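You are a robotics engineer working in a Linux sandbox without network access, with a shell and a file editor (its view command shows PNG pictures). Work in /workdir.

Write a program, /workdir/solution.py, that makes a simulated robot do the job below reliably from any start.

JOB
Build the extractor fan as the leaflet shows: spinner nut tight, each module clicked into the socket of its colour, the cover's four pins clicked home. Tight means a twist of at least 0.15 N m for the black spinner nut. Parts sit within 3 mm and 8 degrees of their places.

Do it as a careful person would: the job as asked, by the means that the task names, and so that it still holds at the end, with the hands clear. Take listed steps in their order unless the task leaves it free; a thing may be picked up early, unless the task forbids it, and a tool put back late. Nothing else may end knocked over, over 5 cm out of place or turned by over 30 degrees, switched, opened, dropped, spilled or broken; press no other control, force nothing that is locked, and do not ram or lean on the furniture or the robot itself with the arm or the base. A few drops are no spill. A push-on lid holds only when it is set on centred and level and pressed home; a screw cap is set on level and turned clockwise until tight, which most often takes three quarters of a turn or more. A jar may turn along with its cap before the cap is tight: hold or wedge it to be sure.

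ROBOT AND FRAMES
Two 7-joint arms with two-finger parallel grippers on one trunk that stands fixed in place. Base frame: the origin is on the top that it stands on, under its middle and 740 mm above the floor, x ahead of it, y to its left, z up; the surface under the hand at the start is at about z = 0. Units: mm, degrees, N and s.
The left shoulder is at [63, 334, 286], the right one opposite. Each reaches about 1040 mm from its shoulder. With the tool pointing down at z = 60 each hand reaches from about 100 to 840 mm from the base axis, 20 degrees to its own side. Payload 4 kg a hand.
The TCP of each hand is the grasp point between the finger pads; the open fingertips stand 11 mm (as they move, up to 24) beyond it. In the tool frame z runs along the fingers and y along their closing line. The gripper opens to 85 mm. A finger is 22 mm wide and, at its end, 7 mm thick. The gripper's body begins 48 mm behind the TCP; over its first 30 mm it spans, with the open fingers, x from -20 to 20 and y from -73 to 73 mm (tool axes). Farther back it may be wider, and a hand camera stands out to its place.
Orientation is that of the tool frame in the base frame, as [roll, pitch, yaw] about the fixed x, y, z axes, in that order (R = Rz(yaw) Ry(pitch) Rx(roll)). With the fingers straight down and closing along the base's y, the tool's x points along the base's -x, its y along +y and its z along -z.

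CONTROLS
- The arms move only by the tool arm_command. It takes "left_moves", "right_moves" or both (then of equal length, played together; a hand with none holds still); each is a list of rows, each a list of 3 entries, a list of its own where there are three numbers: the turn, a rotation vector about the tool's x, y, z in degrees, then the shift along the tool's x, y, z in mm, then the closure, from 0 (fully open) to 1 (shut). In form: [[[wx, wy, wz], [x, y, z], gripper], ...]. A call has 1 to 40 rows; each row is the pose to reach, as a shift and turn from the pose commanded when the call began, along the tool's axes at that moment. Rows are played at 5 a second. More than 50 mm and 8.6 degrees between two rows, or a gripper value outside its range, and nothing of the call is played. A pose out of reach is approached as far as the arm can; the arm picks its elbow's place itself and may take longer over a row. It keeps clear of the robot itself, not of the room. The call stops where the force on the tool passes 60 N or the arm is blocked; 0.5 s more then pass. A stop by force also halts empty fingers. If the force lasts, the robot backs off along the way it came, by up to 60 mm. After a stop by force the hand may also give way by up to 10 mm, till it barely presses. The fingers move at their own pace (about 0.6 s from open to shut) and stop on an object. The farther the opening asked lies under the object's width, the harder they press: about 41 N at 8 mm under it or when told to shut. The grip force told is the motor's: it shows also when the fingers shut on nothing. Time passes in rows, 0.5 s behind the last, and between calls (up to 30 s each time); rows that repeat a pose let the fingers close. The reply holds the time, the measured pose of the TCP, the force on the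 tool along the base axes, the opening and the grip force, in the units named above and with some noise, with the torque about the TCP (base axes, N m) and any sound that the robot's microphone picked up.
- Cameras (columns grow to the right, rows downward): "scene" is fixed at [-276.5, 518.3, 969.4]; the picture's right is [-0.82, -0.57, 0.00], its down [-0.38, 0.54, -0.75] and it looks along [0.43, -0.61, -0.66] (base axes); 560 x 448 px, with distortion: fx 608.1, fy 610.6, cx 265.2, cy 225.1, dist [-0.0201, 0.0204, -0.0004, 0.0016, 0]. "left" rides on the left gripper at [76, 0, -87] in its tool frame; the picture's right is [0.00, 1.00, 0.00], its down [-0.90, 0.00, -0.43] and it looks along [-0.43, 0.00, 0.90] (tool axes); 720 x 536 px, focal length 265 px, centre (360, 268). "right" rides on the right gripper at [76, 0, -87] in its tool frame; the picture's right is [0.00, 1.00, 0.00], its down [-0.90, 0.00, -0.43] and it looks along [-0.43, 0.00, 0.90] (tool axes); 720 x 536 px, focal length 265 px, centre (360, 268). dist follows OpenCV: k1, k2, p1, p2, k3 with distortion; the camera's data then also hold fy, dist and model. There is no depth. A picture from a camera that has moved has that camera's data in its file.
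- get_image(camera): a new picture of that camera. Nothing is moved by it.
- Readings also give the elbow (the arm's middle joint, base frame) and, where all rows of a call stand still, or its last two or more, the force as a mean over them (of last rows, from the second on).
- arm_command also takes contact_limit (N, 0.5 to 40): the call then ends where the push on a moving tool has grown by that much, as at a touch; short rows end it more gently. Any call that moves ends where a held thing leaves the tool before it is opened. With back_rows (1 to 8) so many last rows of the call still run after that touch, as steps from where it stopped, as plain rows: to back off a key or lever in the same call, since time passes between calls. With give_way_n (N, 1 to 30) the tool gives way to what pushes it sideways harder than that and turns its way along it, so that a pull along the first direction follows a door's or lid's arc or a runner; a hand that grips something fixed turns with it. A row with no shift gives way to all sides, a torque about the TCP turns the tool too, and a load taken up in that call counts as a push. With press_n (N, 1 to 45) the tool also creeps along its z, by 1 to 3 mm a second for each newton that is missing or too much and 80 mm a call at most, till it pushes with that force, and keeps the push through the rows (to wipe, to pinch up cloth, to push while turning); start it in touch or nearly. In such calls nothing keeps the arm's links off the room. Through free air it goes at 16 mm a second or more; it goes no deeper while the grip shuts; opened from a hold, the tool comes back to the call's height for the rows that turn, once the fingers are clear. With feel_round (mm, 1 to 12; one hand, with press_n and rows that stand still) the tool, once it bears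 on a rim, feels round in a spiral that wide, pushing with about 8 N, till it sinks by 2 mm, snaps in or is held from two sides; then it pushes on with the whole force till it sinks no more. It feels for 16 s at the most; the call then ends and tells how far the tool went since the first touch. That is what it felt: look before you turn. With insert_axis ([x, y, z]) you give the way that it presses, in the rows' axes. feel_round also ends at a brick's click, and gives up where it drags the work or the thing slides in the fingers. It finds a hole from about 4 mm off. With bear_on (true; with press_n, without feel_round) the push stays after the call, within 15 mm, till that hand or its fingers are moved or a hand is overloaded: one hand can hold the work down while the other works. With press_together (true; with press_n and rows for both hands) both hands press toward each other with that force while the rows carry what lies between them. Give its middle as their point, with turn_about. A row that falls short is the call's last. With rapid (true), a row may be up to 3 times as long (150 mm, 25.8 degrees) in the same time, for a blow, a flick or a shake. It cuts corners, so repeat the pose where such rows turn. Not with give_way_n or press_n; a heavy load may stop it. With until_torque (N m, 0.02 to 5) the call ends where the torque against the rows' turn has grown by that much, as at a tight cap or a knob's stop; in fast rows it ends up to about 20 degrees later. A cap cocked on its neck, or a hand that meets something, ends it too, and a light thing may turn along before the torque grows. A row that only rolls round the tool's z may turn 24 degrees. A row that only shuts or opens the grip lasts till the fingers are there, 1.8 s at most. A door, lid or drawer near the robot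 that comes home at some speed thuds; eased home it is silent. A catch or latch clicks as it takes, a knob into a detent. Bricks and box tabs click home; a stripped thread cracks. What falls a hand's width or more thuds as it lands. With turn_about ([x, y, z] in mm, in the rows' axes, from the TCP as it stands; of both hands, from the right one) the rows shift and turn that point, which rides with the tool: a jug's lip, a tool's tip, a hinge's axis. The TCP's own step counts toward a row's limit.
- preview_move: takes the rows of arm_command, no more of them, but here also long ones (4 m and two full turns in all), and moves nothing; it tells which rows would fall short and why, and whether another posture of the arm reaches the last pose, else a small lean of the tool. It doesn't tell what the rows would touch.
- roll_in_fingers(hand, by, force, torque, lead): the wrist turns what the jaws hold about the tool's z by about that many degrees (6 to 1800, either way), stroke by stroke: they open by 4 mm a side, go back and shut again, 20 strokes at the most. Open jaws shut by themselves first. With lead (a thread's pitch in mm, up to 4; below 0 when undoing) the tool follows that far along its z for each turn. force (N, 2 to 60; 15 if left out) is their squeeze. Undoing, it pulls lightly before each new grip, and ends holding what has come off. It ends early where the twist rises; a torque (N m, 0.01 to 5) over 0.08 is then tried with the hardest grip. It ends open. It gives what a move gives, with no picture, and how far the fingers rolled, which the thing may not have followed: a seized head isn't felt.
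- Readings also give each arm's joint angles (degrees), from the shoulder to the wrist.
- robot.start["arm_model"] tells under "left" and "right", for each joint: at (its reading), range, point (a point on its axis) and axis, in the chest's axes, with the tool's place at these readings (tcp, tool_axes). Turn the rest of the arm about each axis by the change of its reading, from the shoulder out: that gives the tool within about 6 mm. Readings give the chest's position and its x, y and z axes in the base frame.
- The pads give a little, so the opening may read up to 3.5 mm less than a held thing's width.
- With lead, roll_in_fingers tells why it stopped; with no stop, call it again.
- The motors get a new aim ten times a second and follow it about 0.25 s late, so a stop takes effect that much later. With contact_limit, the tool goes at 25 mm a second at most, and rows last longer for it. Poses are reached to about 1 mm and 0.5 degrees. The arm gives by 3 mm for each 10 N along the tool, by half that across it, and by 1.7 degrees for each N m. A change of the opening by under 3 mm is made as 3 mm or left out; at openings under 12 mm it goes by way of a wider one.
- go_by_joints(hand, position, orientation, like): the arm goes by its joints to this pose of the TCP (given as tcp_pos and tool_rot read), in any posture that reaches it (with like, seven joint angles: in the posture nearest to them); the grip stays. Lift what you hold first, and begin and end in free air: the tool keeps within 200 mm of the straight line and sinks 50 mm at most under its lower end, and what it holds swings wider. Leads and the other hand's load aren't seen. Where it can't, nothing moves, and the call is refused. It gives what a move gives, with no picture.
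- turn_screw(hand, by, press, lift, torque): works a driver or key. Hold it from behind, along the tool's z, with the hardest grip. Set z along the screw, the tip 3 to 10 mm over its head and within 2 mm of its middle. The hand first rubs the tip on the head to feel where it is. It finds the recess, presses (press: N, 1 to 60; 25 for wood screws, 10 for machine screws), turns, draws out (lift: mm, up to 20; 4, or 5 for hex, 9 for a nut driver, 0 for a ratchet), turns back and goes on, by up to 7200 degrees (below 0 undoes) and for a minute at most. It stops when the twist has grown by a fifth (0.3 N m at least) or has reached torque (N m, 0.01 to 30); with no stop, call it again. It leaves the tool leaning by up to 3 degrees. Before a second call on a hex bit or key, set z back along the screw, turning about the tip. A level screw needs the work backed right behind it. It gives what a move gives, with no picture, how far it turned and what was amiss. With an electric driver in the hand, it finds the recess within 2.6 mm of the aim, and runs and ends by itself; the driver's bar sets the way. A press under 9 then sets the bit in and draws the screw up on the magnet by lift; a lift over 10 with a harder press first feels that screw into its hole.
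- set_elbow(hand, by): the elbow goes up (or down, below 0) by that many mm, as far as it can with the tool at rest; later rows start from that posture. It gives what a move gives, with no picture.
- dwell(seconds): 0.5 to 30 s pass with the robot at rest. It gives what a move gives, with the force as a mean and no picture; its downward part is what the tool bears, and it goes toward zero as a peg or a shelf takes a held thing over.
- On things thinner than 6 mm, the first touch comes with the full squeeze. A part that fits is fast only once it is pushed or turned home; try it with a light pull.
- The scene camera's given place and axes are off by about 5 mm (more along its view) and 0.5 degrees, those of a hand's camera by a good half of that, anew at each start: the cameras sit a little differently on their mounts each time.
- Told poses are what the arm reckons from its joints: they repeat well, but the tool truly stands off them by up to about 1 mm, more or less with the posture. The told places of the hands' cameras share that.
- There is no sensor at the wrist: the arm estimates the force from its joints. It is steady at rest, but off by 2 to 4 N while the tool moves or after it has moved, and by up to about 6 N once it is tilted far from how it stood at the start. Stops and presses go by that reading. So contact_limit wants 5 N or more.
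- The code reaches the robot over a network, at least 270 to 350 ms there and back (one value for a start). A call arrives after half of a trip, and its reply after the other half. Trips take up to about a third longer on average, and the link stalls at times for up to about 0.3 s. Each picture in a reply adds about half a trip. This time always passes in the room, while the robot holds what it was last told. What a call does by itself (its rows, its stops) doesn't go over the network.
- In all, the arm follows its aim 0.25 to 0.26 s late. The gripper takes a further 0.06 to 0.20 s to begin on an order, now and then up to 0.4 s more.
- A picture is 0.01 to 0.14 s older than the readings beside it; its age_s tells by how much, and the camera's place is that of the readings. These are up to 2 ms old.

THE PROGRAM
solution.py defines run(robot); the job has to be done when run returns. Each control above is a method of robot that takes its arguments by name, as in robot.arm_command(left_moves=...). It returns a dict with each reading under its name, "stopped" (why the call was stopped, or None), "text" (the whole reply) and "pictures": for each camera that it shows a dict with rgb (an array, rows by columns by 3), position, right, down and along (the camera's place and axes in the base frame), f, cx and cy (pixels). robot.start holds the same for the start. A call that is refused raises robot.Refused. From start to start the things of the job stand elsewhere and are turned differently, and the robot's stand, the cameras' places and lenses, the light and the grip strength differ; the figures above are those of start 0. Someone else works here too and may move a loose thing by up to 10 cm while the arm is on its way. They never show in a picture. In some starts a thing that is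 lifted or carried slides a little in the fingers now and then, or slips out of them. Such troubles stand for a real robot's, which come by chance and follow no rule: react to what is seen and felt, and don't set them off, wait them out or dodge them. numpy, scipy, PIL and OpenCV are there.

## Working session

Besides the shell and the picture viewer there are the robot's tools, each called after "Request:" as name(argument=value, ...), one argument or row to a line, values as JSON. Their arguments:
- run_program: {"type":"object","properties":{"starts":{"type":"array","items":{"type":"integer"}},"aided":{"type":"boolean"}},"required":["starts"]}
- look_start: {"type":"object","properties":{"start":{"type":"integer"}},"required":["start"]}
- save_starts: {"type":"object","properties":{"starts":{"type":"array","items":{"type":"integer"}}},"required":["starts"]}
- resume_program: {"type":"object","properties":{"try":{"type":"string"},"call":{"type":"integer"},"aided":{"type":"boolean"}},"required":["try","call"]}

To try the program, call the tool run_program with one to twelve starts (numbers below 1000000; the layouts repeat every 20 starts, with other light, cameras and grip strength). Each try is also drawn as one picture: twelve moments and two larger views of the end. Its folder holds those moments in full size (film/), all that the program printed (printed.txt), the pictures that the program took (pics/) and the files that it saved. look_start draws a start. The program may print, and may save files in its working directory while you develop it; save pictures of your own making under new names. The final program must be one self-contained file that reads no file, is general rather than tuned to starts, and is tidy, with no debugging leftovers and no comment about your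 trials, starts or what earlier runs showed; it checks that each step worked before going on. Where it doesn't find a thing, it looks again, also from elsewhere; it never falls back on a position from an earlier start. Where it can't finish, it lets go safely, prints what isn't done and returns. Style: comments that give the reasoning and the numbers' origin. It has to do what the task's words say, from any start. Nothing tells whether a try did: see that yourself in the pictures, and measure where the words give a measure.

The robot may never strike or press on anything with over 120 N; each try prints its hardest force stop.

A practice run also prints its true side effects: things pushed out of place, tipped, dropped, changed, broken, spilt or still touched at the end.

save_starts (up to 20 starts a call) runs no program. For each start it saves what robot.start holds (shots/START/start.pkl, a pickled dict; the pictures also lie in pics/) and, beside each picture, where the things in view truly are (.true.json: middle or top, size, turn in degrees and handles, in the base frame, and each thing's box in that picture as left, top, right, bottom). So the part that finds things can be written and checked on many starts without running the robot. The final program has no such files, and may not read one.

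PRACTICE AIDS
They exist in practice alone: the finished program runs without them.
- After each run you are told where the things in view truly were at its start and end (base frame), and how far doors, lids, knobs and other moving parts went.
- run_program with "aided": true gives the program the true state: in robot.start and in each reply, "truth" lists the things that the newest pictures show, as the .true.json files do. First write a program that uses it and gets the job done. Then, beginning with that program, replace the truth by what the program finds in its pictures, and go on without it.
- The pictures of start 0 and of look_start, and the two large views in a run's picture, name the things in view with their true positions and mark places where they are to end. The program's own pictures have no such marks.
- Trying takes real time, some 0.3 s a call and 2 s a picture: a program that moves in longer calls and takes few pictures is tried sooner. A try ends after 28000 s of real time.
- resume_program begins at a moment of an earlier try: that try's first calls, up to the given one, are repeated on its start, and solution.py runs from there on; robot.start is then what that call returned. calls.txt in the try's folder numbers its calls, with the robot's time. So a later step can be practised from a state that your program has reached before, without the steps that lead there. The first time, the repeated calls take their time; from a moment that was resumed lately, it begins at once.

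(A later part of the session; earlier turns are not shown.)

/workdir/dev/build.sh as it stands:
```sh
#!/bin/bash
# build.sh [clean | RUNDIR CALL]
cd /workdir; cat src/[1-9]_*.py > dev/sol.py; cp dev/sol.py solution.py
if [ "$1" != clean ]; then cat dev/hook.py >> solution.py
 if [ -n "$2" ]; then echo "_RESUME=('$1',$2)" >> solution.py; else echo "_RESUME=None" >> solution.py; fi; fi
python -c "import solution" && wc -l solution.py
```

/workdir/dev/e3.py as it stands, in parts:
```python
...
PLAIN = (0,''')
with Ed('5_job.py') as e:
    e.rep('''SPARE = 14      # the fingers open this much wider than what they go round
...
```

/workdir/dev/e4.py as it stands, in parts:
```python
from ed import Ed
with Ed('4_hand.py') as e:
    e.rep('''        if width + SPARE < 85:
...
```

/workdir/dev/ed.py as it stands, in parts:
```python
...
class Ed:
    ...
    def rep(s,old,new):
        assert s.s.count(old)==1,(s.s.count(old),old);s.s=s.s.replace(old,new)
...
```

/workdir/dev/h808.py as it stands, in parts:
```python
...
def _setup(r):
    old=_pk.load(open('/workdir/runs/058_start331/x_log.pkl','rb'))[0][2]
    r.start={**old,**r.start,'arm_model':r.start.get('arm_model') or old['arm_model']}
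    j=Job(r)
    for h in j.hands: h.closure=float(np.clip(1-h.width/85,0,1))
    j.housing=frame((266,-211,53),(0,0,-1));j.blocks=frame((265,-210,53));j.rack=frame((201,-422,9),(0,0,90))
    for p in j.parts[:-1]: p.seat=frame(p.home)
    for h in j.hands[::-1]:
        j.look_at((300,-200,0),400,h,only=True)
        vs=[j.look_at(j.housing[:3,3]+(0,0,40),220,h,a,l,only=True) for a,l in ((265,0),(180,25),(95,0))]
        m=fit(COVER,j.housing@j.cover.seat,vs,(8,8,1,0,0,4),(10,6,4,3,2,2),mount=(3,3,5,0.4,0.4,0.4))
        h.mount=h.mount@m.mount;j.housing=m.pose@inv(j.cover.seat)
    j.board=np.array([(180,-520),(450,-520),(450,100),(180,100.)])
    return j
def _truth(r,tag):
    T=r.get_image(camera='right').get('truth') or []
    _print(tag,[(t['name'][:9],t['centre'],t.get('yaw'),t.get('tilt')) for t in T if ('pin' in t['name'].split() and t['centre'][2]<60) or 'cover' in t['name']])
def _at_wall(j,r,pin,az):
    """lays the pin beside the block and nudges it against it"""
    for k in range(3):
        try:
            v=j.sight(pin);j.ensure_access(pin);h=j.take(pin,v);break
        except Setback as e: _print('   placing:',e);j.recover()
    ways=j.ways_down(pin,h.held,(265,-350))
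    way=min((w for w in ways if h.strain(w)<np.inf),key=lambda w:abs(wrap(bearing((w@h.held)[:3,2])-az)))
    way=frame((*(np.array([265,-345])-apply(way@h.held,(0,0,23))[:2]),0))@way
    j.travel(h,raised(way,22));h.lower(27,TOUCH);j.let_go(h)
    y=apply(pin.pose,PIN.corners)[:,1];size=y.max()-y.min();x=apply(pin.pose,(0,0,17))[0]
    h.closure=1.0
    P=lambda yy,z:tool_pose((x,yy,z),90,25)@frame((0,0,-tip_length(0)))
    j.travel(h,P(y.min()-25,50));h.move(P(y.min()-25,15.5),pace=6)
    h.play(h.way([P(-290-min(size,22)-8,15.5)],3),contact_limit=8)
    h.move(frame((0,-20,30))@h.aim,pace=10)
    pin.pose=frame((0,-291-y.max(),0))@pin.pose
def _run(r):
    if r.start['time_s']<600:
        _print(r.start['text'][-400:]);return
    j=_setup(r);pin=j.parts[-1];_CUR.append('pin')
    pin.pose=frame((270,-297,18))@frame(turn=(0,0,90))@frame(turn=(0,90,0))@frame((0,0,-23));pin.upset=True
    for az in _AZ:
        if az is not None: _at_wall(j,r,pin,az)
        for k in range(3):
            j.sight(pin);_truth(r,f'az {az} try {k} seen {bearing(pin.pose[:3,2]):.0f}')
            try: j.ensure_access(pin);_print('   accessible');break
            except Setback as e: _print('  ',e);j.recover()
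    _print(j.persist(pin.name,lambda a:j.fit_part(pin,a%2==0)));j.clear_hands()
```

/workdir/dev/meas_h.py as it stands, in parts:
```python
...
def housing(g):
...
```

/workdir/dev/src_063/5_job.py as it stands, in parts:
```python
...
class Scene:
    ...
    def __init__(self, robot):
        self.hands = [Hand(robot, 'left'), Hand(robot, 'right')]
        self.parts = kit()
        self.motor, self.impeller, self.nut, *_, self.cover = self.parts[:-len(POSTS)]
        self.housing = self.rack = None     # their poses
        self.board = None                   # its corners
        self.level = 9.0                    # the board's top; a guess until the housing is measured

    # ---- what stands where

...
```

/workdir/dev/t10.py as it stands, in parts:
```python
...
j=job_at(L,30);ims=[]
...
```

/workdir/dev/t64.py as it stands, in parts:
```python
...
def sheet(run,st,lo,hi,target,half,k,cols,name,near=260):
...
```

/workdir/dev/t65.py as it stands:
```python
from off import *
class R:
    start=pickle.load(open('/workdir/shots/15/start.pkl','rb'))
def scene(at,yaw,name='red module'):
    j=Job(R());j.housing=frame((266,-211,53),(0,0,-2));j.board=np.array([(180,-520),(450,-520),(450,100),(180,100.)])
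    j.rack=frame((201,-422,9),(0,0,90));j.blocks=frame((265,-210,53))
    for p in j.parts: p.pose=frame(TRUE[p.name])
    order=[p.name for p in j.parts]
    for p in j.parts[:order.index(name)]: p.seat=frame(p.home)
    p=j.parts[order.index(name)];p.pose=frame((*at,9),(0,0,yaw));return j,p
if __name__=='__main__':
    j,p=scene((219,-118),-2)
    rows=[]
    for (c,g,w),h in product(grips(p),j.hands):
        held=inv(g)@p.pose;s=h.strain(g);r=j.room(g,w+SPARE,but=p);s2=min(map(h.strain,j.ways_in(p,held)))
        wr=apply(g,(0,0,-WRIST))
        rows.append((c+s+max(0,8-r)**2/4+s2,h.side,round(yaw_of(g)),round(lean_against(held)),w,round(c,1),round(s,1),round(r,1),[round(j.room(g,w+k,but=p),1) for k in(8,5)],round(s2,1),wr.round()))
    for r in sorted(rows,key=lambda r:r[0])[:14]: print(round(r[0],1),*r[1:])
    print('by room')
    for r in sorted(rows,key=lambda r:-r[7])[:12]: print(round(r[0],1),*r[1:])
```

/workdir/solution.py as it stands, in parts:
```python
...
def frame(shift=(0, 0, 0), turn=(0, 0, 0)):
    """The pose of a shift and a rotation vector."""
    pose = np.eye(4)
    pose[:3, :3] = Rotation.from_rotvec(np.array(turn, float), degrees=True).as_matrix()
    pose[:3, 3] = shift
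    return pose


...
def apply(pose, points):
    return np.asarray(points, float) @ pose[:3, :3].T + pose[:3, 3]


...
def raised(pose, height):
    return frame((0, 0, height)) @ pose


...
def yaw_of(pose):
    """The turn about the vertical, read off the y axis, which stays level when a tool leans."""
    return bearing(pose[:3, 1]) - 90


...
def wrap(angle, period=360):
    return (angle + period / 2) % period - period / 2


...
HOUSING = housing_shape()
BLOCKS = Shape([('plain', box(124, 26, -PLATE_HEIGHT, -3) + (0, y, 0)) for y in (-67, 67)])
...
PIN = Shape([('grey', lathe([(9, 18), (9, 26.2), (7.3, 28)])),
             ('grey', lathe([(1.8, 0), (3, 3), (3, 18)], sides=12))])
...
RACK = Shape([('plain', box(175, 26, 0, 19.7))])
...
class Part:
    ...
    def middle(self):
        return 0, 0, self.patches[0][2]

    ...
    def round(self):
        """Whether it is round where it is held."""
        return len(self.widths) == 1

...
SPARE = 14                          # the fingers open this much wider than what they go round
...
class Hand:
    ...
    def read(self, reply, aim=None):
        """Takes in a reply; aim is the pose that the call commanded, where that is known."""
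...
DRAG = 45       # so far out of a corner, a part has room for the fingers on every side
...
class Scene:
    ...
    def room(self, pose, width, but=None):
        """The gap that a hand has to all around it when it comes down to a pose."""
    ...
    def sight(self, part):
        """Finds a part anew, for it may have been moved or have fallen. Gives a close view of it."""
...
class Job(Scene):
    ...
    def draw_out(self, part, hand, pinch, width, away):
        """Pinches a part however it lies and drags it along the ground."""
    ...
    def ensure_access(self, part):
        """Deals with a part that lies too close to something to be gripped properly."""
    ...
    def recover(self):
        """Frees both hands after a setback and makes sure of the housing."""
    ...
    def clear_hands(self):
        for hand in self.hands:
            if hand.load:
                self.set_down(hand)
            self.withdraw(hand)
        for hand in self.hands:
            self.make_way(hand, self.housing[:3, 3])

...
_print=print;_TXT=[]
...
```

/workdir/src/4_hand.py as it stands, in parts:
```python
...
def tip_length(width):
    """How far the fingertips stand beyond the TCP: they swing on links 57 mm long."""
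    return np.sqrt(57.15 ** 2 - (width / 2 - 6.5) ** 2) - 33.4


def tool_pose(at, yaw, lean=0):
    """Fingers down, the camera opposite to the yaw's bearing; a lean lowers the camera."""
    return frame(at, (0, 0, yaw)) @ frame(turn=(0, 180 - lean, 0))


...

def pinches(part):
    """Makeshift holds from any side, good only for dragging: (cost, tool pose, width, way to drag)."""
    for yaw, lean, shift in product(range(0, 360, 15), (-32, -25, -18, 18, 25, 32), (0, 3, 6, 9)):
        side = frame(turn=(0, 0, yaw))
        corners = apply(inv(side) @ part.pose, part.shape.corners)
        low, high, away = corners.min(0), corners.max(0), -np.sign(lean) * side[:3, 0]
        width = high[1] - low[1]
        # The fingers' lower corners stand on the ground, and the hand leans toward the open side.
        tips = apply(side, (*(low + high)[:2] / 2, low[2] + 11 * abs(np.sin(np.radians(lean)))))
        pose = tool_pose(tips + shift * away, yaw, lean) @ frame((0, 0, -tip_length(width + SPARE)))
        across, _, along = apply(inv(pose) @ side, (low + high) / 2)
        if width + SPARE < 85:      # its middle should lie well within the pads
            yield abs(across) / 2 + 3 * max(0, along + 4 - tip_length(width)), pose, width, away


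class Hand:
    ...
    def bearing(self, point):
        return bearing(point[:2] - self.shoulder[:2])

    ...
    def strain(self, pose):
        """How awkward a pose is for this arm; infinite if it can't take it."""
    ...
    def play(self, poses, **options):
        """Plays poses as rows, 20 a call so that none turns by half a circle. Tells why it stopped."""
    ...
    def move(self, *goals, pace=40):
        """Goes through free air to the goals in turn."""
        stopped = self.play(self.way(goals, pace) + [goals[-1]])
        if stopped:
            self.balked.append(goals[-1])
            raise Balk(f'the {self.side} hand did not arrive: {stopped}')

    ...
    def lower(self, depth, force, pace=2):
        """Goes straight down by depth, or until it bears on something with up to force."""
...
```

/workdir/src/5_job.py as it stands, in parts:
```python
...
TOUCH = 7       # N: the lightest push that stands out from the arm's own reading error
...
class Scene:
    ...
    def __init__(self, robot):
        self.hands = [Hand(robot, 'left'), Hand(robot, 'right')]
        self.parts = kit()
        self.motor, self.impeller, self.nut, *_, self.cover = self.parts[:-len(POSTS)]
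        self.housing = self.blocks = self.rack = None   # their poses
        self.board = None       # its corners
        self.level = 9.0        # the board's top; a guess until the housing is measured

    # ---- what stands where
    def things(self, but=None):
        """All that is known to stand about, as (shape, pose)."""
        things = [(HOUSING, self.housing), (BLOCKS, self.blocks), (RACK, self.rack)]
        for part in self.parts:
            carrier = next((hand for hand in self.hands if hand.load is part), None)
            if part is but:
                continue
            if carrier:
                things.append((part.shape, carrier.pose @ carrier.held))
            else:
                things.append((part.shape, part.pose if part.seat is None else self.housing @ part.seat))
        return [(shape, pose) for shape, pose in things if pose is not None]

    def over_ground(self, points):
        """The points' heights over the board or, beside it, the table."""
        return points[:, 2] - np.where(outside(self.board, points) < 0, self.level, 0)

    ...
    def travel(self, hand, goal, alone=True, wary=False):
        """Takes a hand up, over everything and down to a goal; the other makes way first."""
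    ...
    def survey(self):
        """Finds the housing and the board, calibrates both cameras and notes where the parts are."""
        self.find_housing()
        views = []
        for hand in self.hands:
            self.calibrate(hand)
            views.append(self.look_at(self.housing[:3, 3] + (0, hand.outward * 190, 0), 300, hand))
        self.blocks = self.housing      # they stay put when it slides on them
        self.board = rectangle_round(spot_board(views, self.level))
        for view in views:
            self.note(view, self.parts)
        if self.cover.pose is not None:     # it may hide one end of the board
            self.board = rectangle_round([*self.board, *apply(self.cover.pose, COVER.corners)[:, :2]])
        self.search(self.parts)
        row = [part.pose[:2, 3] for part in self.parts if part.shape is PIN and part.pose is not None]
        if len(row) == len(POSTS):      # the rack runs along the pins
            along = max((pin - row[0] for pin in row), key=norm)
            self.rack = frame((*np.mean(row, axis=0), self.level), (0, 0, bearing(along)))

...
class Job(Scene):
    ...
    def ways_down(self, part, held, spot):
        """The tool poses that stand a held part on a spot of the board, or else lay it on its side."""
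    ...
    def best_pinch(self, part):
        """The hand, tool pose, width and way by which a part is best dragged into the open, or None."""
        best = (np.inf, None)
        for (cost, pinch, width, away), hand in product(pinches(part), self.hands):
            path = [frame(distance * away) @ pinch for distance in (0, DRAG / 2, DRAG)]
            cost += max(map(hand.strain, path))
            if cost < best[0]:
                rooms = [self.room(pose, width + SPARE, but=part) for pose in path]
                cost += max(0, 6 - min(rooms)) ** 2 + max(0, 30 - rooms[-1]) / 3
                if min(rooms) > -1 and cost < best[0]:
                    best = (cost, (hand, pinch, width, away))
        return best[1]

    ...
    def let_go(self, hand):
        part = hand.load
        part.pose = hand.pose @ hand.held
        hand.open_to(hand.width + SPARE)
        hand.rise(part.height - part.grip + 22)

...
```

Request:
resume_program(
  try="063_start808",
  call=392,
  aided=true,
)

```text
start 808: the program ran to its end; ended at 1474 s after 170 calls; force stops 0; side effects: none; picture: runs/064_start808/film.png
truly, at the start (base frame, mm): fan motor middle [415.0, -10.0, 42.0], turned -90.0 degrees; fan impeller middle [227.0, 60.0, 21.0], turned -90.0 degrees; louvred fan cover middle [331.0, -420.0, 38.0], turned -90.0 degrees; black spinner nut middle [415.0, -90.0, 17.0], turned -90.0 degrees; blue timer module middle [195.0, -28.0, 22.0], turned -90.0 degrees; green humidity module middle [195.0, -84.0, 22.0], turned -90.0 degrees; orange terminal module middle [245.0, -28.0, 22.0], turned -90.0 degrees; red fuse module middle [245.0, -84.0, 22.0], turned -90.0 degrees; grey push pin middle [201.0, -355.0, 25.0], turned -90.0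 degrees; grey push pin middle [201.0, -400.0, 25.0], turned -90.0 degrees; grey push pin middle [201.0, -445.0, 25.0], turned -90.0 degrees; grey push pin middle [201.0, -490.0, 25.0], turned -90.0 degrees; extractor fan leaflet middle [577.0, -164.0, 133.0], turned -92.0 degrees; yellow t-shirt middle [445.0, -669.0, 39.0], its own corners (two of the hem, then the upper outer ends) [[440.0, -750.0, 6.0], [422.0, -674.0, 5.0], [543.0, -653.0, 5.0], [372.0, -730.0, 7.0]], the middle of its top edge [498.0, -577.0, 6.0], 17% lying open; shallow washing basket middle [455.0, -678.0, 43.0], turned -90.0 degrees; fan housing middle [265.0, -210.0, 49.0], turned -90.0 degrees
truly, at the end (base frame, mm): fan impeller middle [267.0, -201.0, 57.0], turned -92.0 degrees; louvred fan cover middle [265.0, -200.0, 79.0], turned -92.0 degrees; black spinner nut middle [266.0, -201.0, 77.0], turned -119.0 degrees; blue timer module middle [326.0, -146.0, 66.0], turned -92.0 degrees; green humidity module middle [322.0, -258.0, 66.0], turned -92.0 degrees; orange terminal module middle [210.0, -142.0, 66.0], turned -92.0 degrees; red fuse module middle [206.0, -254.0, 66.0], turned -92.0 degrees; grey push pin middle [332.0, -203.0, 90.0], turned -30.0 degrees; grey push pin middle [268.0, -134.0, 90.0], turned -28.0 degrees; grey push pin middle [200.0, -198.0, 90.0], turned -3.0 degrees; fan housing middle [266.0, -200.0, 49.0], turned -92.0 degrees; brown work board middle [316.0, -200.0, 25.0], turned -90.0 degrees; folded green t-shirt middle [456.0, 265.0, 40.0], turned -89.0 degrees; folded blue t-shirt middle [454.0, 257.0, 19.0], turned -91.0 degrees; linen board middle [455.0, 258.0, 5.0], turned -90.0 degrees; extractor fan leaflet middle [577.0, -164.0, 133.0], turned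 -92.0 degrees
az None try 0 seen 100 [('louvred f', [266.0, -200.0, 79.0], -92.0, 0), ('grey push', [270.0, -296.0, 18.0], 8.0, 90)]
   accessible
   placing: the right hand met something on its way down
   placing: the pin 4 was not found
   placing: the right hand met something on its way down
[170] Traceback (most recent call last):
  File "solution.py", line 1717, in run
    try: _run(r)
         ~~~~^^^
  File "solution.py", line 1765, in _run
    if az is not None: _at_wall(j,r,pin,az)
                       ~~~~~~~~^^^^^^^^^^^^
  File "solution.py", line 1748, in _at_wall
    ways=j.ways_down(pin,h.held,(265,-350))
                         ^
UnboundLocalError: cannot access local variable 'h' where it is not associated with a value

[170] real 595 cpu 160 fitted 0
```

Request:
resume_program(
  try="063_start806",
  call=49,
)

```text
start 806: the program ran to its end; ended at 100 s after 0 calls; force stops 0; side effects: none; picture: runs/065_start806/film.png
truly, at the start (base frame, mm): fan motor middle [415.0, -10.0, 42.0], turned -90.0 degrees; fan impeller middle [227.0, 60.0, 21.0], turned -90.0 degrees; louvred fan cover middle [331.0, -420.0, 38.0], turned -90.0 degrees; black spinner nut middle [415.0, -90.0, 17.0], turned -90.0 degrees; blue timer module middle [195.0, -28.0, 22.0], turned -90.0 degrees; green humidity module middle [195.0, -84.0, 22.0], turned -90.0 degrees; orange terminal module middle [245.0, -28.0, 22.0], turned -90.0 degrees; red fuse module middle [245.0, -84.0, 22.0], turned -90.0 degrees; grey push pin middle [201.0, -355.0, 25.0], turned -90.0 degrees; grey push pin middle [201.0, -400.0, 25.0], turned -90.0 degrees; grey push pin middle [201.0, -445.0, 25.0], turned -90.0 degrees; grey push pin middle [201.0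, -490.0, 25.0], turned -90.0 degrees; extractor fan leaflet middle [576.0, -230.0, 133.0], turned -92.0 degrees; yellow t-shirt middle [430.0, -662.0, 39.0], its own corners (two of the hem, then the upper outer ends) [[424.0, -743.0, 6.0], [407.0, -667.0, 5.0], [529.0, -648.0, 5.0], [356.0, -721.0, 7.0]], the middle of its top edge [485.0, -571.0, 6.0], 17% lying open; shallow washing basket middle [440.0, -672.0, 43.0], turned -91.0 degrees; fan housing middle [265.0, -210.0, 49.0], turned -90.0 degrees
truly, at the end (base frame, mm): fan motor middle [417.0, -12.0, 42.0], turned -93.0 degrees; fan impeller middle [227.0, 60.0, 21.0], turned -90.0 degrees; louvred fan cover middle [331.0, -420.0, 38.0], turned -90.0 degrees; black spinner nut middle [415.0, -90.0, 17.0], turned -90.0 degrees; blue timer module middle [195.0, -28.0, 22.0], turned -90.0 degrees; green humidity module middle [195.0, -84.0, 22.0], turned -90.0 degrees; orange terminal module middle [245.0, -28.0, 22.0], turned -90.0 degrees; red fuse module middle [245.0, -84.0, 22.0], turned -90.0 degrees; grey push pin middle [201.0, -355.0, 25.0], turned -90.0 degrees; grey push pin middle [201.0, -400.0, 25.0], turned -90.0 degrees; grey push pin middle [201.0, -445.0, 25.0], turned -90.0 degrees; grey push pin middle [201.0, -490.0, 25.0], turned -90.0 degrees; fan housing middle [265.0, -210.0, 49.0], turned -90.0 degrees; brown work board middle [315.0, -210.0, 25.0], turned -90.0 degrees; yellow t-shirt middle [430.0, -662.0, 39.0], its own corners (two of the hem, then the upper outer ends) [[424.0, -743.0, 6.0], [407.0, -667.0, 5.0], [529.0, -648.0, 5.0], [356.0, -721.0, 7.0]], the middle of its top edge [485.0, -571.0, 6.0], 17% lying open; shallow washing basket middle [440.0, -672.0, 43.0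], turned -91.0 degrees
rce: [1.1, 2.1, 1.5]
right_mean force: [1.14, 2.21, 1.5]
right_moment: [-0.33, 0.09, 0.0]
right_grip_width: 85.3
right_finger_force: 0.1
right_joint angles: [-11.8, 22.3, 42.9, 89.1, -15.5, 74.7, 15.6]
right_elbow: [219.2, -369.9, 674.0]
left joints allow a turn about the tool's z of: [210.0, -210.0]
chest position: [-0.2, 0.1, 285.9]
chest axes: [[1.0, 0.0, 0.0], [0.0, 1.0, 0.0], [0.0, 0.0, 1.0]]
[0] real 0 cpu 1 fitted 0
```

```bash
cd /workdir/dev; cat > e5.py <<'E'
from ed import Ed
with Ed('5_job.py') as e:
    e.rep('''        self.housing = self.blocks = self.rack = None   # their poses
        self.board = None       # its corners
        self.level = 9.0        # the board's top; a guess until the housing is measured
''','''        self.housing = self.rack = None     # their poses
        self.board = None                   # its corners
        self.level = 9.0                    # the board's top; a guess until the housing is measured
        self.blocks_yaw = 0                 # the housing turns a little on its blocks as it is worked on
''')
    e.rep("things = [(HOUSING, self.housing), (BLOCKS, self.blocks), (RACK, self.rack)]",
          "things = [(HOUSING, self.housing), (BLOCKS, frame(self.housing[:3, 3], (0, 0, self.blocks_yaw))),\n                  (RACK, self.rack)]")
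    e.rep('''        self.blocks = self.housing      # they stay put when it slides on them
''','''        self.blocks_yaw = yaw_of(self.housing)
''')
E
python e5.py; sed -i 's/j.blocks=frame((265,-210,53));//' h808.py; sed -i 's/;j.blocks=frame((265,-210,53))//' t65.py
python - <<'E'
s=open('h808.py').read()
s=s.replace("j.housing=frame((266,-211,53),(0,0,-1))","j.housing=frame((266,-200,53),(0,0,-2))").replace("(201,-422,9)","(202,-412,9)")
s=s.replace("-290-min","j.housing[1,3]-80-min").replace("-291-y.max()","j.housing[1,3]-81-y.max()").replace("265,-345","265,-335")
open('h808.py','w').write(s)
E
cd ..; grep -n "self.things(\|self.room(" src/5_job.py | head -8; awk '{d=$2-p; p=$2; if($1>=108 && $1<=175) printf "%s:%s:%.1f ",$1,substr($4,1,3),d}' runs/063_start806/calls.txt; echo; grep -l "stops so far" runs/*/log.txt runs/*/printed.txt | head -3; dev/build.sh; cat dev/h808.py >> solution.py; echo '_AZ=[None,180,45]' >> solution.py; python -c "import solution"
```

```text
63:        return min(gaps + [shape.gap(apply(inv(where), points)) for shape, where in self.things(but)
82:        others = [(shape, inv(pose)) for shape, pose in self.things(but=part)]
135:            if cost < np.inf and (self.board is None or self.room(pose, 60) > 5):
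149:        others = [thing for thing in self.things() if thing[0] not in (shape, HOUSING)]
202:        others = [thing for thing in self.things(but=part)
242:        others = self.things(but=part)
332:            others = [] if part is self.cover else self.things(but=part)
369:                cost += max(0, 8 - self.room(grip, width + SPARE, but=part)) ** 2 / 4
108:arm:1.8 109:arm:5.1 110:arm:1.6 111:arm:1.9 112:get:0.3 113:arm:2.5 114:get:0.4 115:arm:3.3 116:get:0.4 117:arm:2.5 118:get:0.4 119:arm:1.8 120:arm:1.8 121:arm:1.7 122:arm:1.9 123:arm:3.5 124:arm:2.3 125:get:0.4 126:arm:1.9 127:get:0.4 128:arm:1.7 129:arm:2.2 130:rol:62.5 131:rol:71.0 132:arm:1.5 133:arm:2.1 134:get:0.4 135:arm:1.4 136:set:2.2 137:arm:4.9 138:arm:1.5 139:get:0.3 140:arm:5.6 141:arm:1.0 142:arm:1.8 143:set:1.9 144:arm:3.7 145:get:0.4 146:arm:2.2 147:arm:1.9 148:arm:1.7 149:get:0.4 150:arm:2.4 151:arm:1.9 152:rol:7.4 153:arm:2.8 154:rol:7.5 155:arm:2.9 156:rol:7.4 157:arm:2.9 158:rol:7.5 159:arm:2.8 160:rol:7.5 161:arm:2.9 162:rol:7.5 163:arm:2.8 164:rol:13.7 165:arm:2.1 166:rol:13.4 167:arm:1.5 168:arm:2.1 169:arm:1.7 170:arm:2.4 171:arm:3.7 172:get:0.4 173:arm:4.5 174:get:0.3 175:arm:3.2 
runs/045_start93/log.txt
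1724 solution.py
```

Request:
resume_program(
  try="063_start808",
  call=392,
  aided=true,
)

```text
start 808: the program ran to its end; ended at 1306 s after 118 calls; force stops 0; side effects: fan pin3 is still touched; picture: runs/066_start808/film.png
truly, at the start (base frame, mm): fan motor middle [415.0, -10.0, 42.0], turned -90.0 degrees; fan impeller middle [227.0, 60.0, 21.0], turned -90.0 degrees; louvred fan cover middle [331.0, -420.0, 38.0], turned -90.0 degrees; black spinner nut middle [415.0, -90.0, 17.0], turned -90.0 degrees; blue timer module middle [195.0, -28.0, 22.0], turned -90.0 degrees; green humidity module middle [195.0, -84.0, 22.0], turned -90.0 degrees; orange terminal module middle [245.0, -28.0, 22.0], turned -90.0 degrees; red fuse module middle [245.0, -84.0, 22.0], turned -90.0 degrees; grey push pin middle [201.0, -355.0, 25.0], turned -90.0 degrees; grey push pin middle [201.0, -400.0, 25.0], turned -90.0 degrees; grey push pin middle [201.0, -445.0, 25.0], turned -90.0 degrees; grey push pin middle [201.0, -490.0, 25.0], turned -90.0 degrees; extractor fan leaflet middle [577.0, -164.0, 133.0], turned -92.0 degrees; yellow t-shirt middle [445.0, -669.0, 39.0], its own corners (two of the hem, then the upper outer ends) [[440.0, -750.0, 6.0], [422.0, -674.0, 5.0], [543.0, -653.0, 5.0], [372.0, -730.0, 7.0]], the middle of its top edge [498.0, -577.0, 6.0], 17% lying open; shallow washing basket middle [455.0, -678.0, 43.0], turned -90.0 degrees; fan housing middle [265.0, -210.0, 49.0], turned -90.0 degrees
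truly, at the end (base frame, mm): fan impeller middle [267.0, -201.0, 57.0], turned -92.0 degrees; louvred fan cover middle [266.0, -199.0, 79.0], turned -92.0 degrees; black spinner nut middle [266.0, -200.0, 77.0], turned -119.0 degrees; blue timer module middle [326.0, -146.0, 66.0], turned -92.0 degrees; green humidity module middle [322.0, -258.0, 66.0], turned -92.0 degrees; orange terminal module middle [210.0, -142.0, 66.0], turned -92.0 degrees; red fuse module middle [206.0, -254.0, 66.0], turned -92.0 degrees; grey push pin middle [332.0, -202.0, 90.0], turned -30.0 degrees; grey push pin middle [268.0, -134.0, 90.0], turned -27.0 degrees; grey push pin middle [200.0, -198.0, 90.0], turned -3.0 degrees; grey push pin middle [283.0, -333.0, 40.0], turned 13.0 degrees; fan housing middle [266.0, -200.0, 49.0], turned -92.0 degrees; brown work board middle [316.0, -199.0, 25.0], turned -90.0 degrees; folded green t-shirt middle [456.0, 265.0, 40.0], turned -89.0 degrees; folded blue t-shirt middle [454.0, 257.0, 19.0], turned -91.0 degrees; linen board middle [455.0, 258.0, 5.0], turned -90.0 degrees
az None try 0 seen 103 [('louvred f', [266.0, -200.0, 79.0], -92.0, 0), ('grey push', [270.0, -296.0, 18.0], 8.0, 90)]
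   the pin 4 has to be drawn into the open first
az None try 1 seen 101 [('louvred f', [266.0, -200.0, 79.0], -92.0, 0), ('grey push', [270.0, -296.0, 18.0], 8.0, 90)]
   the pin 4 has to be drawn into the open first
az None try 2 seen 104 [('louvred f', [266.0, -199.0, 79.0], -92.0, 0), ('grey push', [281.0, -334.0, 18.0], 13.0, 90)]
   accessible
[118] Traceback (most recent call last):
  File "solution.py", line 1719, in run
    try: _run(r)
         ~~~~^^^
  File "solution.py", line 1767, in _run
    if az is not None: _at_wall(j,r,pin,az)
                       ~~~~~~~~^^^^^^^^^^^^
  File "solution.py", line 1751, in _at_wall
    way=min((w for w in ways if h.strain(w)<np.inf),key=lambda w:abs(wrap(bearing((w@h.held)[:3,2])-az)))
ValueError: min() iterable argument is empty

[118] real 400 cpu 100 fitted 0
```

```bash
cd /workdir; grep -n "stops so far" runs/045_start93/log.txt | cut -c1-400 | head -3
```

```text
225:#183 403.0 r move<travel<take [129.3, -378.1, 193.5] y122 w31.9 F[0.2, -0.7, -0.9] q[-23, -2, 25, 139, -3, 67, -9]  stops so far: 1 stopped in row 8 (right hand): the arm was blocked (arm near the robot's body); the commanded pose is now the measured one
227:#184 407.5 r move<travel<look_at [230.4, -229.1, 192.7] y-149 w31.9 F[0.4, -1.2, -1.1] q[15, -6, -14, 135, -2, 50, 3]  stops so far: 1
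230:#186 411.6 r move<travel<look_at [173.2, -400.3, 203.7] y148 w31.9 F[1.2, -0.1, -1.1] q[-16, 5, 17, 130, -1, 70, 2]  stops so far: 1
```

```bash
cd /workdir; grep -E "draw_out|made out|try [0-9]|take" runs/066_start808/log.txt | sed 's/ q\[[^]]*\]//' | cut -c1-210; cd dev; cat > t75.py <<'E'
from t64 import *
sheet(66,808,0,600,(270,-300,18),50,260,6,'o.png',230)
E
python t75.py
```

```text
   made out pin 4 n35 score 0.70 [ 269.6 -292.2   12.2] tilt 69 axis 103
#42 1081.0 r move<travel<draw_out [274.7, -309.6, 149.9] y105 w31.8 F[-0.9, 0.2, 1.2]  
#43 1085.2 r lower<travel<draw_out [274.3, -309.1, 65.8] y105 w31.8 F[-1.5, -0.4, 0.2] 12 
#44 1088.1 r lower<draw_out<ensure_access [274.8, -309.2, 34.9] y105 w31.8 F[-1.7, 0.3, -0.4] 7 stopped in row 10 (right hand): touch
   made out pin 4 n61 score 0.81 [ 269.4 -293.4   13.6] tilt 67 axis 101
#66 1158.0 r move<travel<draw_out [247.3, -285.8, 150.0] y-167 w31.8 F[0.7, -0.3, 0.4]  
#67 1159.0 r raise_elbow<travel<draw_out [247.3, -285.8, 150.0] y-167 w31.8 F[0.6, -0.3, 0.4]  right hand out of reach, approached as far as the arm can: row 1
#68 1163.6 r move<travel<draw_out [274.7, -310.1, 149.7] y-75 w31.8 F[-2.1, 0.0, 0.2]  
#69 1167.8 r lower<travel<draw_out [274.2, -309.9, 66.7] y-75 w31.8 F[0.0, 1.7, 0.0] 12 
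#70 1170.9 r lower<draw_out<ensure_access [274.8, -310.3, 35.0] y-75 w31.8 F[-1.1, 0.3, 1.6] 7 stopped in row 10 (right hand): touch
#71 1171.8 r draw_out<ensure_access<_run [275.2, -310.0, 36.0] y-75 w31.8 F[-1.2, 0.6, -0.1]  
#72 1173.5 r open_to<draw_out<ensure_access [275.0, -310.7, 36.3] y-75 w6.7 F[-1.2, -2.2, 1.0]  
#73 1176.0 r draw_out<ensure_access<_run [286.8, -353.5, 36.8] y-75 w6.7 F[-2.1, 1.5, 1.2] 15 
#74 1177.7 r open_to<draw_out<ensure_access [286.6, -353.1, 36.7] y-75 w32.9 F[-2.1, 1.4, 1.2]  
   made out pin 4 n92 score 0.94 [ 280.9 -333.6   18.2] tilt 93 axis 104
   made out pin 4 n107 score 0.94 [ 281.  -333.6   18.5] tilt 93 axis 104
#112 1294.5 r move<travel<take [284.6, -325.7, 152.0] y103 w32.9 F[0.8, -1.5, 0.5]  
#113 1298.8 r lower<travel<take [285.3, -325.8, 69.5] y103 w32.9 F[2.4, -0.1, 1.6] 12 
   fit take PIN n114 sup 0.76 shown 1.00 at [ 284.7 -347.6   19.4] yaw -256.2 tilt 92.9 moved [ 0.4 -0.3  0.2]
   fit take PIN n114 sup 0.89 shown 1.00 at [ 284.7 -347.6   19.4] yaw -256.2 tilt 92.9 moved [-0. -0.  0.]
#115 1300.6 r move<take<_at_wall [285.4, -325.7, 62.0] y103 w32.9 F[2.7, 0.1, 2.0]  
#116 1302.8 r lower<take<_at_wall [285.2, -326.0, 37.4] y103 w32.9 F[2.0, -0.4, 2.1] 7 
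#117 1304.4 r open_to<take<_at_wall [285.1, -326.1, 37.3] y103 w17.8 F[2.1, -0.3, 2.0]  
#118 1306.2 r move<take<_at_wall [286.0, -325.7, 59.2] y103 w17.8 F[-0.1, -1.4, 2.5]  
```

```bash
cd /workdir/dev; cat > e6.py <<'E'
from ed import Ed
with Ed('4_hand.py') as e:
    e.rep("def pinches(part):","def pinches(part, ground):")
    e.rep("low[2] + 11 * abs(np.sin(np.radians(lean)))))","ground + 11 * abs(np.sin(np.radians(lean)))))")
with Ed('5_job.py') as e:
    e.rep('''        best = (np.inf, None)
        for (cost, pinch, width, away), hand in product(pinches(part), self.hands):
''','''        middle = apply(part.pose, [part.middle])
        ground, best = (middle[:, 2] - self.over_ground(middle)).item(), (np.inf, None)
        for (cost, pinch, width, away), hand in product(pinches(part, ground), self.hands):
''')
E
python e6.py; python - <<'E'
s=open('h808.py').read()
a=s.index("    ways=j.ways_down");b=s.index("def _run(r)")
s=s[:a]+'''    Y=j.housing[1,3]+80
    ways=j.ways_down(pin,h.held,(290,Y+50))
    way=min((w for w in ways if h.strain(w)<np.inf),key=lambda w:abs(wrap(bearing((w@h.held)[:3,2])-az)))
    way=frame((*(np.array([290,Y+45])-apply(way@h.held,(0,0,23))[:2]),0))@way
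    j.travel(h,raised(way,22));h.lower(27,TOUCH);j.let_go(h)
    y=apply(pin.pose,PIN.corners)[:,1];size=y.max()-y.min();x=apply(pin.pose,(0,0,17))[0]
    h.closure=1.0
    P=lambda yy,z:tool_pose((x,yy,z),-90,25)@frame((0,0,-tip_length(0)))
    j.travel(h,P(y.max()+25,50));h.move(P(y.max()+25,15.5),pace=6)
    h.play(h.way([P(Y+size+9,15.5)],3),contact_limit=6)
    h.move(frame((0,20,30))@h.aim,pace=10)
    pin.pose=frame((0,Y+1-y.min(),0))@pin.pose
'''+s[b:]
open('h808.py','w').write(s)
E
cd ..; dev/build.sh; cat dev/h808.py >> solution.py; echo '_AZ=[None,180,225]' >> solution.py; python -c "import solution"
```

```text
1725 solution.py
```

Request:
resume_program(
  try="063_start808",
  call=392,
  aided=true,
)

```text
start 808: the program ran to its end; ended at 1764 s after 285 calls; force stops 0; side effects: none; picture: runs/067_start808/film.png
truly, at the start (base frame, mm): fan motor middle [415.0, -10.0, 42.0], turned -90.0 degrees; fan impeller middle [227.0, 60.0, 21.0], turned -90.0 degrees; louvred fan cover middle [331.0, -420.0, 38.0], turned -90.0 degrees; black spinner nut middle [415.0, -90.0, 17.0], turned -90.0 degrees; blue timer module middle [195.0, -28.0, 22.0], turned -90.0 degrees; green humidity module middle [195.0, -84.0, 22.0], turned -90.0 degrees; orange terminal module middle [245.0, -28.0, 22.0], turned -90.0 degrees; red fuse module middle [245.0, -84.0, 22.0], turned -90.0 degrees; grey push pin middle [201.0, -355.0, 25.0], turned -90.0 degrees; grey push pin middle [201.0, -400.0, 25.0], turned -90.0 degrees; grey push pin middle [201.0, -445.0, 25.0], turned -90.0 degrees; grey push pin middle [201.0, -490.0, 25.0], turned -90.0 degrees; extractor fan leaflet middle [577.0, -164.0, 133.0], turned -92.0 degrees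; yellow t-shirt middle [445.0, -669.0, 39.0], its own corners (two of the hem, then the upper outer ends) [[440.0, -750.0, 6.0], [422.0, -674.0, 5.0], [543.0, -653.0, 5.0], [372.0, -730.0, 7.0]], the middle of its top edge [498.0, -577.0, 6.0], 17% lying open; shallow washing basket middle [455.0, -678.0, 43.0], turned -90.0 degrees; fan housing middle [265.0, -210.0, 49.0], turned -90.0 degrees
truly, at the end (base frame, mm): fan impeller middle [265.0, -201.0, 57.0], turned -95.0 degrees; louvred fan cover middle [264.0, -201.0, 79.0], turned -95.0 degrees; black spinner nut middle [265.0, -201.0, 77.0], turned -122.0 degrees; green humidity module middle [318.0, -261.0, 66.0], turned -94.0 degrees; orange terminal module middle [212.0, -140.0, 66.0], turned -95.0 degrees; grey push pin middle [330.0, -206.0, 90.0], turned -33.0 degrees; grey push pin middle [270.0, -135.0, 90.0], turned -30.0 degrees; grey push pin middle [199.0, -195.0, 90.0], turned -6.0 degrees; grey push pin middle [259.0, -267.0, 90.0], turned 3.0 degrees; yellow t-shirt middle [445.0, -669.0, 39.0], its own corners (two of the hem, then the upper outer ends) [[440.0, -750.0, 6.0], [422.0, -674.0, 5.0], [543.0, -653.0, 5.0], [372.0, -730.0, 7.0]], the middle of its top edge [498.0, -577.0, 6.0], 17% lying open; folded green t-shirt middle [456.0, 265.0, 40.0], turned -89.0 degrees; shallow washing basket middle [455.0, -678.0, 43.0], turned -90.0 degrees; folded blue t-shirt middle [454.0, 257.0, 19.0], turned -91.0 degrees; linen board middle [455.0, 258.0, 5.0], turned -90.0 degrees
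az None try 0 seen 98 [('louvred f', [266.0, -200.0, 79.0], -92.0, 0), ('grey push', [270.0, -296.0, 18.0], 8.0, 90)]
   the pin 4 has to be drawn into the open first
az None try 1 seen 104 [('louvred f', [266.0, -200.0, 79.0], -92.0, 0), ('grey push', [281.0, -338.0, 18.0], 15.0, 90)]
   accessible
az 180 try 0 seen 100 [('louvred f', [264.0, -201.0, 79.0], -95.0, 0), ('grey push', [277.0, -72.0, 23.0], 40.0, 180)]
   accessible
az 225 try 0 seen -101 [('louvred f', [264.0, -201.0, 79.0], -95.0, 0), ('grey push', [305.0, -94.0, 18.0], -12.0, 90)]
   accessible
[193] pin 4: the pin 4 has to be turned over first
[230] pin 4: the pin 4 has to be turned over first
True
[285] real 1052 cpu 183 fitted 0
```

```bash
cd /workdir; dev/build.sh; cat dev/h808.py >> solution.py; cat >> solution.py <<'E'
def _run(r):
    j=_setup(r);pin=j.parts[-1];_CUR.append('pin')
    pin.pose=frame((270,-297,18))@frame(turn=(0,0,90))@frame(turn=(0,90,0))@frame((0,0,-23));pin.upset=True
    j.sight(pin)
    try: j.ensure_access(pin)
    except Setback as e: _print(e);j.recover()
    for rel,tilt,shift in [(90,32,9),(90,25,9),(50,32,3),(65,25,6)]:
        j.sight(pin);az=bearing(pin.pose[:3,2]);_truth(r,f'before {rel} {tilt} {shift} az {az:.0f}')
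        ways=[]
        for yaw,lean,h in product((az+rel,az-rel,az+180+rel,az+180-rel),(tilt,-tilt),j.hands):
            side=frame(turn=(0,0,yaw));c=apply(inv(side)@pin.pose,PIN.corners);lo,hi,away=c.min(0),c.max(0),-np.sign(lean)*side[:3,0]
            w=hi[1]-lo[1];tips=apply(side,(*(lo+hi)[:2]/2,j.level+11*np.sin(np.radians(tilt))))
            P=tool_pose(tips+shift*away,yaw,lean)@frame((0,0,-tip_length(w+SPARE)))
            end=frame(DRAG*away)@P
            ways.append((max(h.strain(P),h.strain(end))+max(0,8-min(j.room(P,w+SPARE,pin),j.room(end,w+SPARE,pin)))+norm(end[:2,3]-(350,-400))/40,h,P,w,away))
        c,*way=min(ways,key=lambda w:w[0]);_print('  cost',round(c,1),'away',way[-1].round(1))
        if c<50: j.draw_out(pin,*way);j.recover()
    j.sight(pin);_truth(r,'end');j.clear_hands()
E
python -c "import solution"
```

```text
1725 solution.py
```

Request:
resume_program(
  try="063_start808",
  call=392,
  aided=true,
)

```text
start 808: the program ran to its end; ended at 1146 s after 68 calls; force stops 0; side effects: fan cover is still touched; picture: runs/068_start808/film.png
truly, at the start (base frame, mm): fan motor middle [415.0, -10.0, 42.0], turned -90.0 degrees; fan impeller middle [227.0, 60.0, 21.0], turned -90.0 degrees; louvred fan cover middle [331.0, -420.0, 38.0], turned -90.0 degrees; black spinner nut middle [415.0, -90.0, 17.0], turned -90.0 degrees; blue timer module middle [195.0, -28.0, 22.0], turned -90.0 degrees; green humidity module middle [195.0, -84.0, 22.0], turned -90.0 degrees; orange terminal module middle [245.0, -28.0, 22.0], turned -90.0 degrees; red fuse module middle [245.0, -84.0, 22.0], turned -90.0 degrees; grey push pin middle [201.0, -355.0, 25.0], turned -90.0 degrees; grey push pin middle [201.0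, -400.0, 25.0], turned -90.0 degrees; grey push pin middle [201.0, -445.0, 25.0], turned -90.0 degrees; grey push pin middle [201.0, -490.0, 25.0], turned -90.0 degrees; extractor fan leaflet middle [577.0, -164.0, 133.0], turned -92.0 degrees; yellow t-shirt middle [445.0, -669.0, 39.0], its own corners (two of the hem, then the upper outer ends) [[440.0, -750.0, 6.0], [422.0, -674.0, 5.0], [543.0, -653.0, 5.0], [372.0, -730.0, 7.0]], the middle of its top edge [498.0, -577.0, 6.0], 17% lying open; shallow washing basket middle [455.0, -678.0, 43.0], turned -90.0 degrees; fan housing middle [265.0, -210.0, 49.0], turned -90.0 degrees
truly, at the end (base frame, mm): fan impeller middle [267.0, -201.0, 57.0], turned -92.0 degrees; louvred fan cover middle [266.0, -200.0, 79.0], turned -92.0 degrees; black spinner nut middle [266.0, -201.0, 77.0], turned -119.0 degrees; blue timer module middle [326.0, -146.0, 66.0], turned -92.0 degrees; green humidity module middle [322.0, -258.0, 66.0], turned -92.0 degrees; orange terminal module middle [210.0, -142.0, 66.0], turned -92.0 degrees; red fuse module middle [206.0, -254.0, 66.0], turned -92.0 degrees; grey push pin middle [332.0, -203.0, 90.0], turned -30.0 degrees; grey push pin middle [268.0, -134.0, 90.0], turned -28.0 degrees; grey push pin middle [200.0, -198.0, 90.0], turned -3.0 degrees; grey push pin middle [280.0, -338.0, 18.0], turned 15.0 degrees; fan housing middle [266.0, -200.0, 49.0], turned -92.0 degrees; brown work board middle [316.0, -200.0, 25.0], turned -90.0 degrees; folded green t-shirt middle [456.0, 265.0, 40.0], turned -89.0 degrees; folded blue t-shirt middle [454.0, 257.0, 19.0], turned -91.0 degrees; linen board middle [455.0, 258.0, 5.0], turned -90.0 degrees
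the pin 4 has to be drawn into the open first
before 90 32 9 az 105 [('louvred f', [266.0, -200.0, 79.0], -92.0, 0), ('grey push', [280.0, -338.0, 18.0], 15.0, 90)]
  cost 30.0 away [ 1.   0.3 -0. ]
[68] Traceback (most recent call last):
  File "solution.py", line 1720, in run
    try: _run(r)
         ~~~~^^^
  File "solution.py", line 1791, in _run
    if c<50: j.draw_out(pin,*way);j.recover()
             ~~~~~~~~~~^^^^^^^^^^
  File "solution.py", line 1260, in draw_out
    self.travel(hand, raised(pinch, 35), wary=True)
    ~~~~~~~~~~~^^^^^^^^^^^^^^^^^^^^^^^^^^^^^^^^^^^^
  File "solution.py", line 962, in travel
    raise Setback(f'the {hand.side} hand met something on its way down')
<run_path>.Setback: the right hand met something on its way down

[68] real 224 cpu 37 fitted 0
```

```bash
cd /workdir; grep -E "draw_out" runs/068_start808/log.txt | grep -v travel | sed 's/ q\[[^]]*\]//' | cut -c1-150
```

```text
#43 1080.0 r lower<draw_out<ensure_access [275.7, -313.3, 34.8] y105 w32.9 F[0.2, -0.9, 2.4] 7 stopped in row 10 (right hand): touch
#44 1081.0 r draw_out<ensure_access<_run [275.9, -313.3, 35.7] y105 w32.9 F[-0.1, -1.1, 1.7]  
#45 1082.6 r open_to<draw_out<ensure_access [275.9, -313.3, 35.7] y105 w6.7 F[-0.2, -1.1, 1.8]  
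#46 1085.2 r draw_out<ensure_access<_run [287.1, -356.6, 36.6] y105 w6.7 F[-1.6, -0.1, 0.0] 15 
#47 1086.8 r open_to<draw_out<ensure_access [287.0, -356.4, 36.6] y105 w32.9 F[-1.6, -0.1, 0.0]  
    if c<50: j.draw_out(pin,*way);j.recover()
  File "solution.py", line 1260, in draw_out
```

```bash
cd /workdir; python - <<'E'
s=open('solution.py').read()
s=s.replace("for rel,tilt,shift in [(90,32,9),(90,25,9),(50,32,3),(65,25,6)]:","for rel,tilt,shift in [(0,25,0),(90,32,9),(90,25,9),(50,32,3),(65,25,6)]:")
s=s.replace("+max(0,8-min(j.room(P,w+SPARE,pin),j.room(end,w+SPARE,pin)))+","+20*max(0,4-min(j.room(P,w+SPARE,pin),j.room(end,w+SPARE,pin)))+")
s=s.replace("        if c<50: j.draw_out(pin,*way);j.recover()","        try:\n            if c<25: j.draw_out(pin,*way);j.recover()\n        except Setback as e: _print(e);j.recover()")
open('solution.py','w').write(s)
E
python -c "import solution"
```

```text
(no output)
```

Request:
resume_program(
  try="063_start808",
  call=392,
  aided=true,
)

```text
start 808: the program ran to its end; ended at 1440 s after 178 calls; force stops 0; side effects: none; picture: runs/069_start808/film.png
truly, at the start (base frame, mm): fan motor middle [415.0, -10.0, 42.0], turned -90.0 degrees; fan impeller middle [227.0, 60.0, 21.0], turned -90.0 degrees; louvred fan cover middle [331.0, -420.0, 38.0], turned -90.0 degrees; black spinner nut middle [415.0, -90.0, 17.0], turned -90.0 degrees; blue timer module middle [195.0, -28.0, 22.0], turned -90.0 degrees; green humidity module middle [195.0, -84.0, 22.0], turned -90.0 degrees; orange terminal module middle [245.0, -28.0, 22.0], turned -90.0 degrees; red fuse module middle [245.0, -84.0, 22.0], turned -90.0 degrees; grey push pin middle [201.0, -355.0, 25.0], turned -90.0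 degrees; grey push pin middle [201.0, -400.0, 25.0], turned -90.0 degrees; grey push pin middle [201.0, -445.0, 25.0], turned -90.0 degrees; grey push pin middle [201.0, -490.0, 25.0], turned -90.0 degrees; extractor fan leaflet middle [577.0, -164.0, 133.0], turned -92.0 degrees; yellow t-shirt middle [445.0, -669.0, 39.0], its own corners (two of the hem, then the upper outer ends) [[440.0, -750.0, 6.0], [422.0, -674.0, 5.0], [543.0, -653.0, 5.0], [372.0, -730.0, 7.0]], the middle of its top edge [498.0, -577.0, 6.0], 17% lying open; shallow washing basket middle [455.0, -678.0, 43.0], turned -90.0 degrees; fan housing middle [265.0, -210.0, 49.0], turned -90.0 degrees
truly, at the end (base frame, mm): fan motor middle [266.0, -201.0, 46.0], turned -92.0 degrees; fan impeller middle [267.0, -201.0, 57.0], turned -92.0 degrees; louvred fan cover middle [266.0, -200.0, 79.0], turned -92.0 degrees; black spinner nut middle [266.0, -201.0, 77.0], turned -119.0 degrees; blue timer module middle [326.0, -146.0, 66.0], turned -92.0 degrees; green humidity module middle [322.0, -258.0, 66.0], turned -92.0 degrees; orange terminal module middle [210.0, -142.0, 66.0], turned -92.0 degrees; red fuse module middle [206.0, -254.0, 66.0], turned -92.0 degrees; grey push pin middle [332.0, -203.0, 90.0], turned -30.0 degrees; grey push pin middle [268.0, -134.0, 90.0], turned -27.0 degrees; grey push pin middle [200.0, -198.0, 90.0], turned -3.0 degrees; grey push pin middle [325.0, -385.0, 18.0], turned 3.0 degrees; yellow t-shirt middle [445.0, -669.0, 39.0], its own corners (two of the hem, then the upper outer ends) [[440.0, -750.0, 6.0], [422.0, -674.0, 5.0], [543.0, -653.0, 5.0], [372.0, -730.0, 7.0]], the middle of its top edge [498.0, -577.0, 6.0], 17% lying open; folded green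 t-shirt middle [456.0, 265.0, 40.0], turned -89.0 degrees; shallow washing basket middle [455.0, -678.0, 43.0], turned -90.0 degrees; folded blue t-shirt middle [454.0, 257.0, 19.0], turned -91.0 degrees
the pin 4 has to be drawn into the open first
before 0 25 0 az 95 [('louvred f', [266.0, -200.0, 79.0], -92.0, 0), ('grey push', [278.0, -339.0, 18.0], 7.0, 90)]
  cost 3.6 away [ 0.1 -1.  -0. ]
before 90 32 9 az 96 [('louvred f', [266.0, -200.0, 79.0], -92.0, 0), ('grey push', [283.0, -383.0, 18.0], 6.0, 90)]
  cost 0.6 away [ 1.   0.1 -0. ]
before 90 25 9 az 92 [('louvred f', [266.0, -200.0, 79.0], -92.0, 0), ('grey push', [325.0, -385.0, 18.0], 3.0, 90)]
  cost 407.1 away [ 1.  0. -0.]
before 50 32 3 az 92 [('louvred f', [266.0, -200.0, 79.0], -92.0, 0), ('grey push', [325.0, -385.0, 18.0], 3.0, 90)]
  cost 91.1 away [0.7 0.7 0. ]
before 65 25 6 az 92 [('louvred f', [266.0, -200.0, 79.0], -92.0, 0), ('grey push', [325.0, -385.0, 18.0], 3.0, 90)]
  cost 337.1 away [ 0.9 -0.4 -0. ]
end [('louvred f', [266.0, -200.0, 79.0], -92.0, 0), ('grey push', [325.0, -385.0, 18.0], 3.0, 90)]
[178] real 690 cpu 113 fitted 0
```

```bash
cd /workdir; grep -E "draw_out" runs/069_start808/log.txt | grep -v travel | sed 's/ q\[[^]]*\]//' | cut -c1-130 | grep -E "lower|open_to"
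```

```text
#43 1081.7 r lower<draw_out<ensure_access [273.6, -309.2, 34.7] y105 w32.9 F[-1.4, 0.5, 1.7] 7 stopped in row 10 (right hand): tou
#45 1084.1 r open_to<draw_out<ensure_access [273.9, -309.2, 35.8] y105 w17.0 F[-1.4, -0.1, 1.0]  
#47 1088.1 r open_to<draw_out<ensure_access [285.8, -352.7, 36.8] y105 w32.9 F[-1.9, 0.9, -1.0]  
#72 1163.5 r lower<draw_out<_run [279.1, -349.3, 34.8] y95 w32.9 F[-2.7, -0.4, 2.8] 7 stopped in row 10 (right hand): touch
#74 1166.1 r open_to<draw_out<_run [279.0, -349.2, 35.7] y95 w18.1 F[-2.5, 0.3, 1.9]  
#76 1170.1 r open_to<draw_out<_run [282.8, -393.8, 36.6] y95 w32.6 F[-1.1, 1.4, -0.8]  
#98 1232.3 r lower<draw_out<_run [302.5, -380.9, 33.5] y-174 w42.5 F[-0.2, 0.5, 3.5] 7 stopped in row 10 (right hand): touch
#100 1234.8 r open_to<draw_out<_run [303.4, -380.3, 35.8] y-174 w12.6 F[0.3, 1.5, 5.9]  
#102 1239.0 r open_to<draw_out<_run [347.6, -376.4, 35.8] y-174 w42.9 F[-2.0, -1.4, 0.1]  
```

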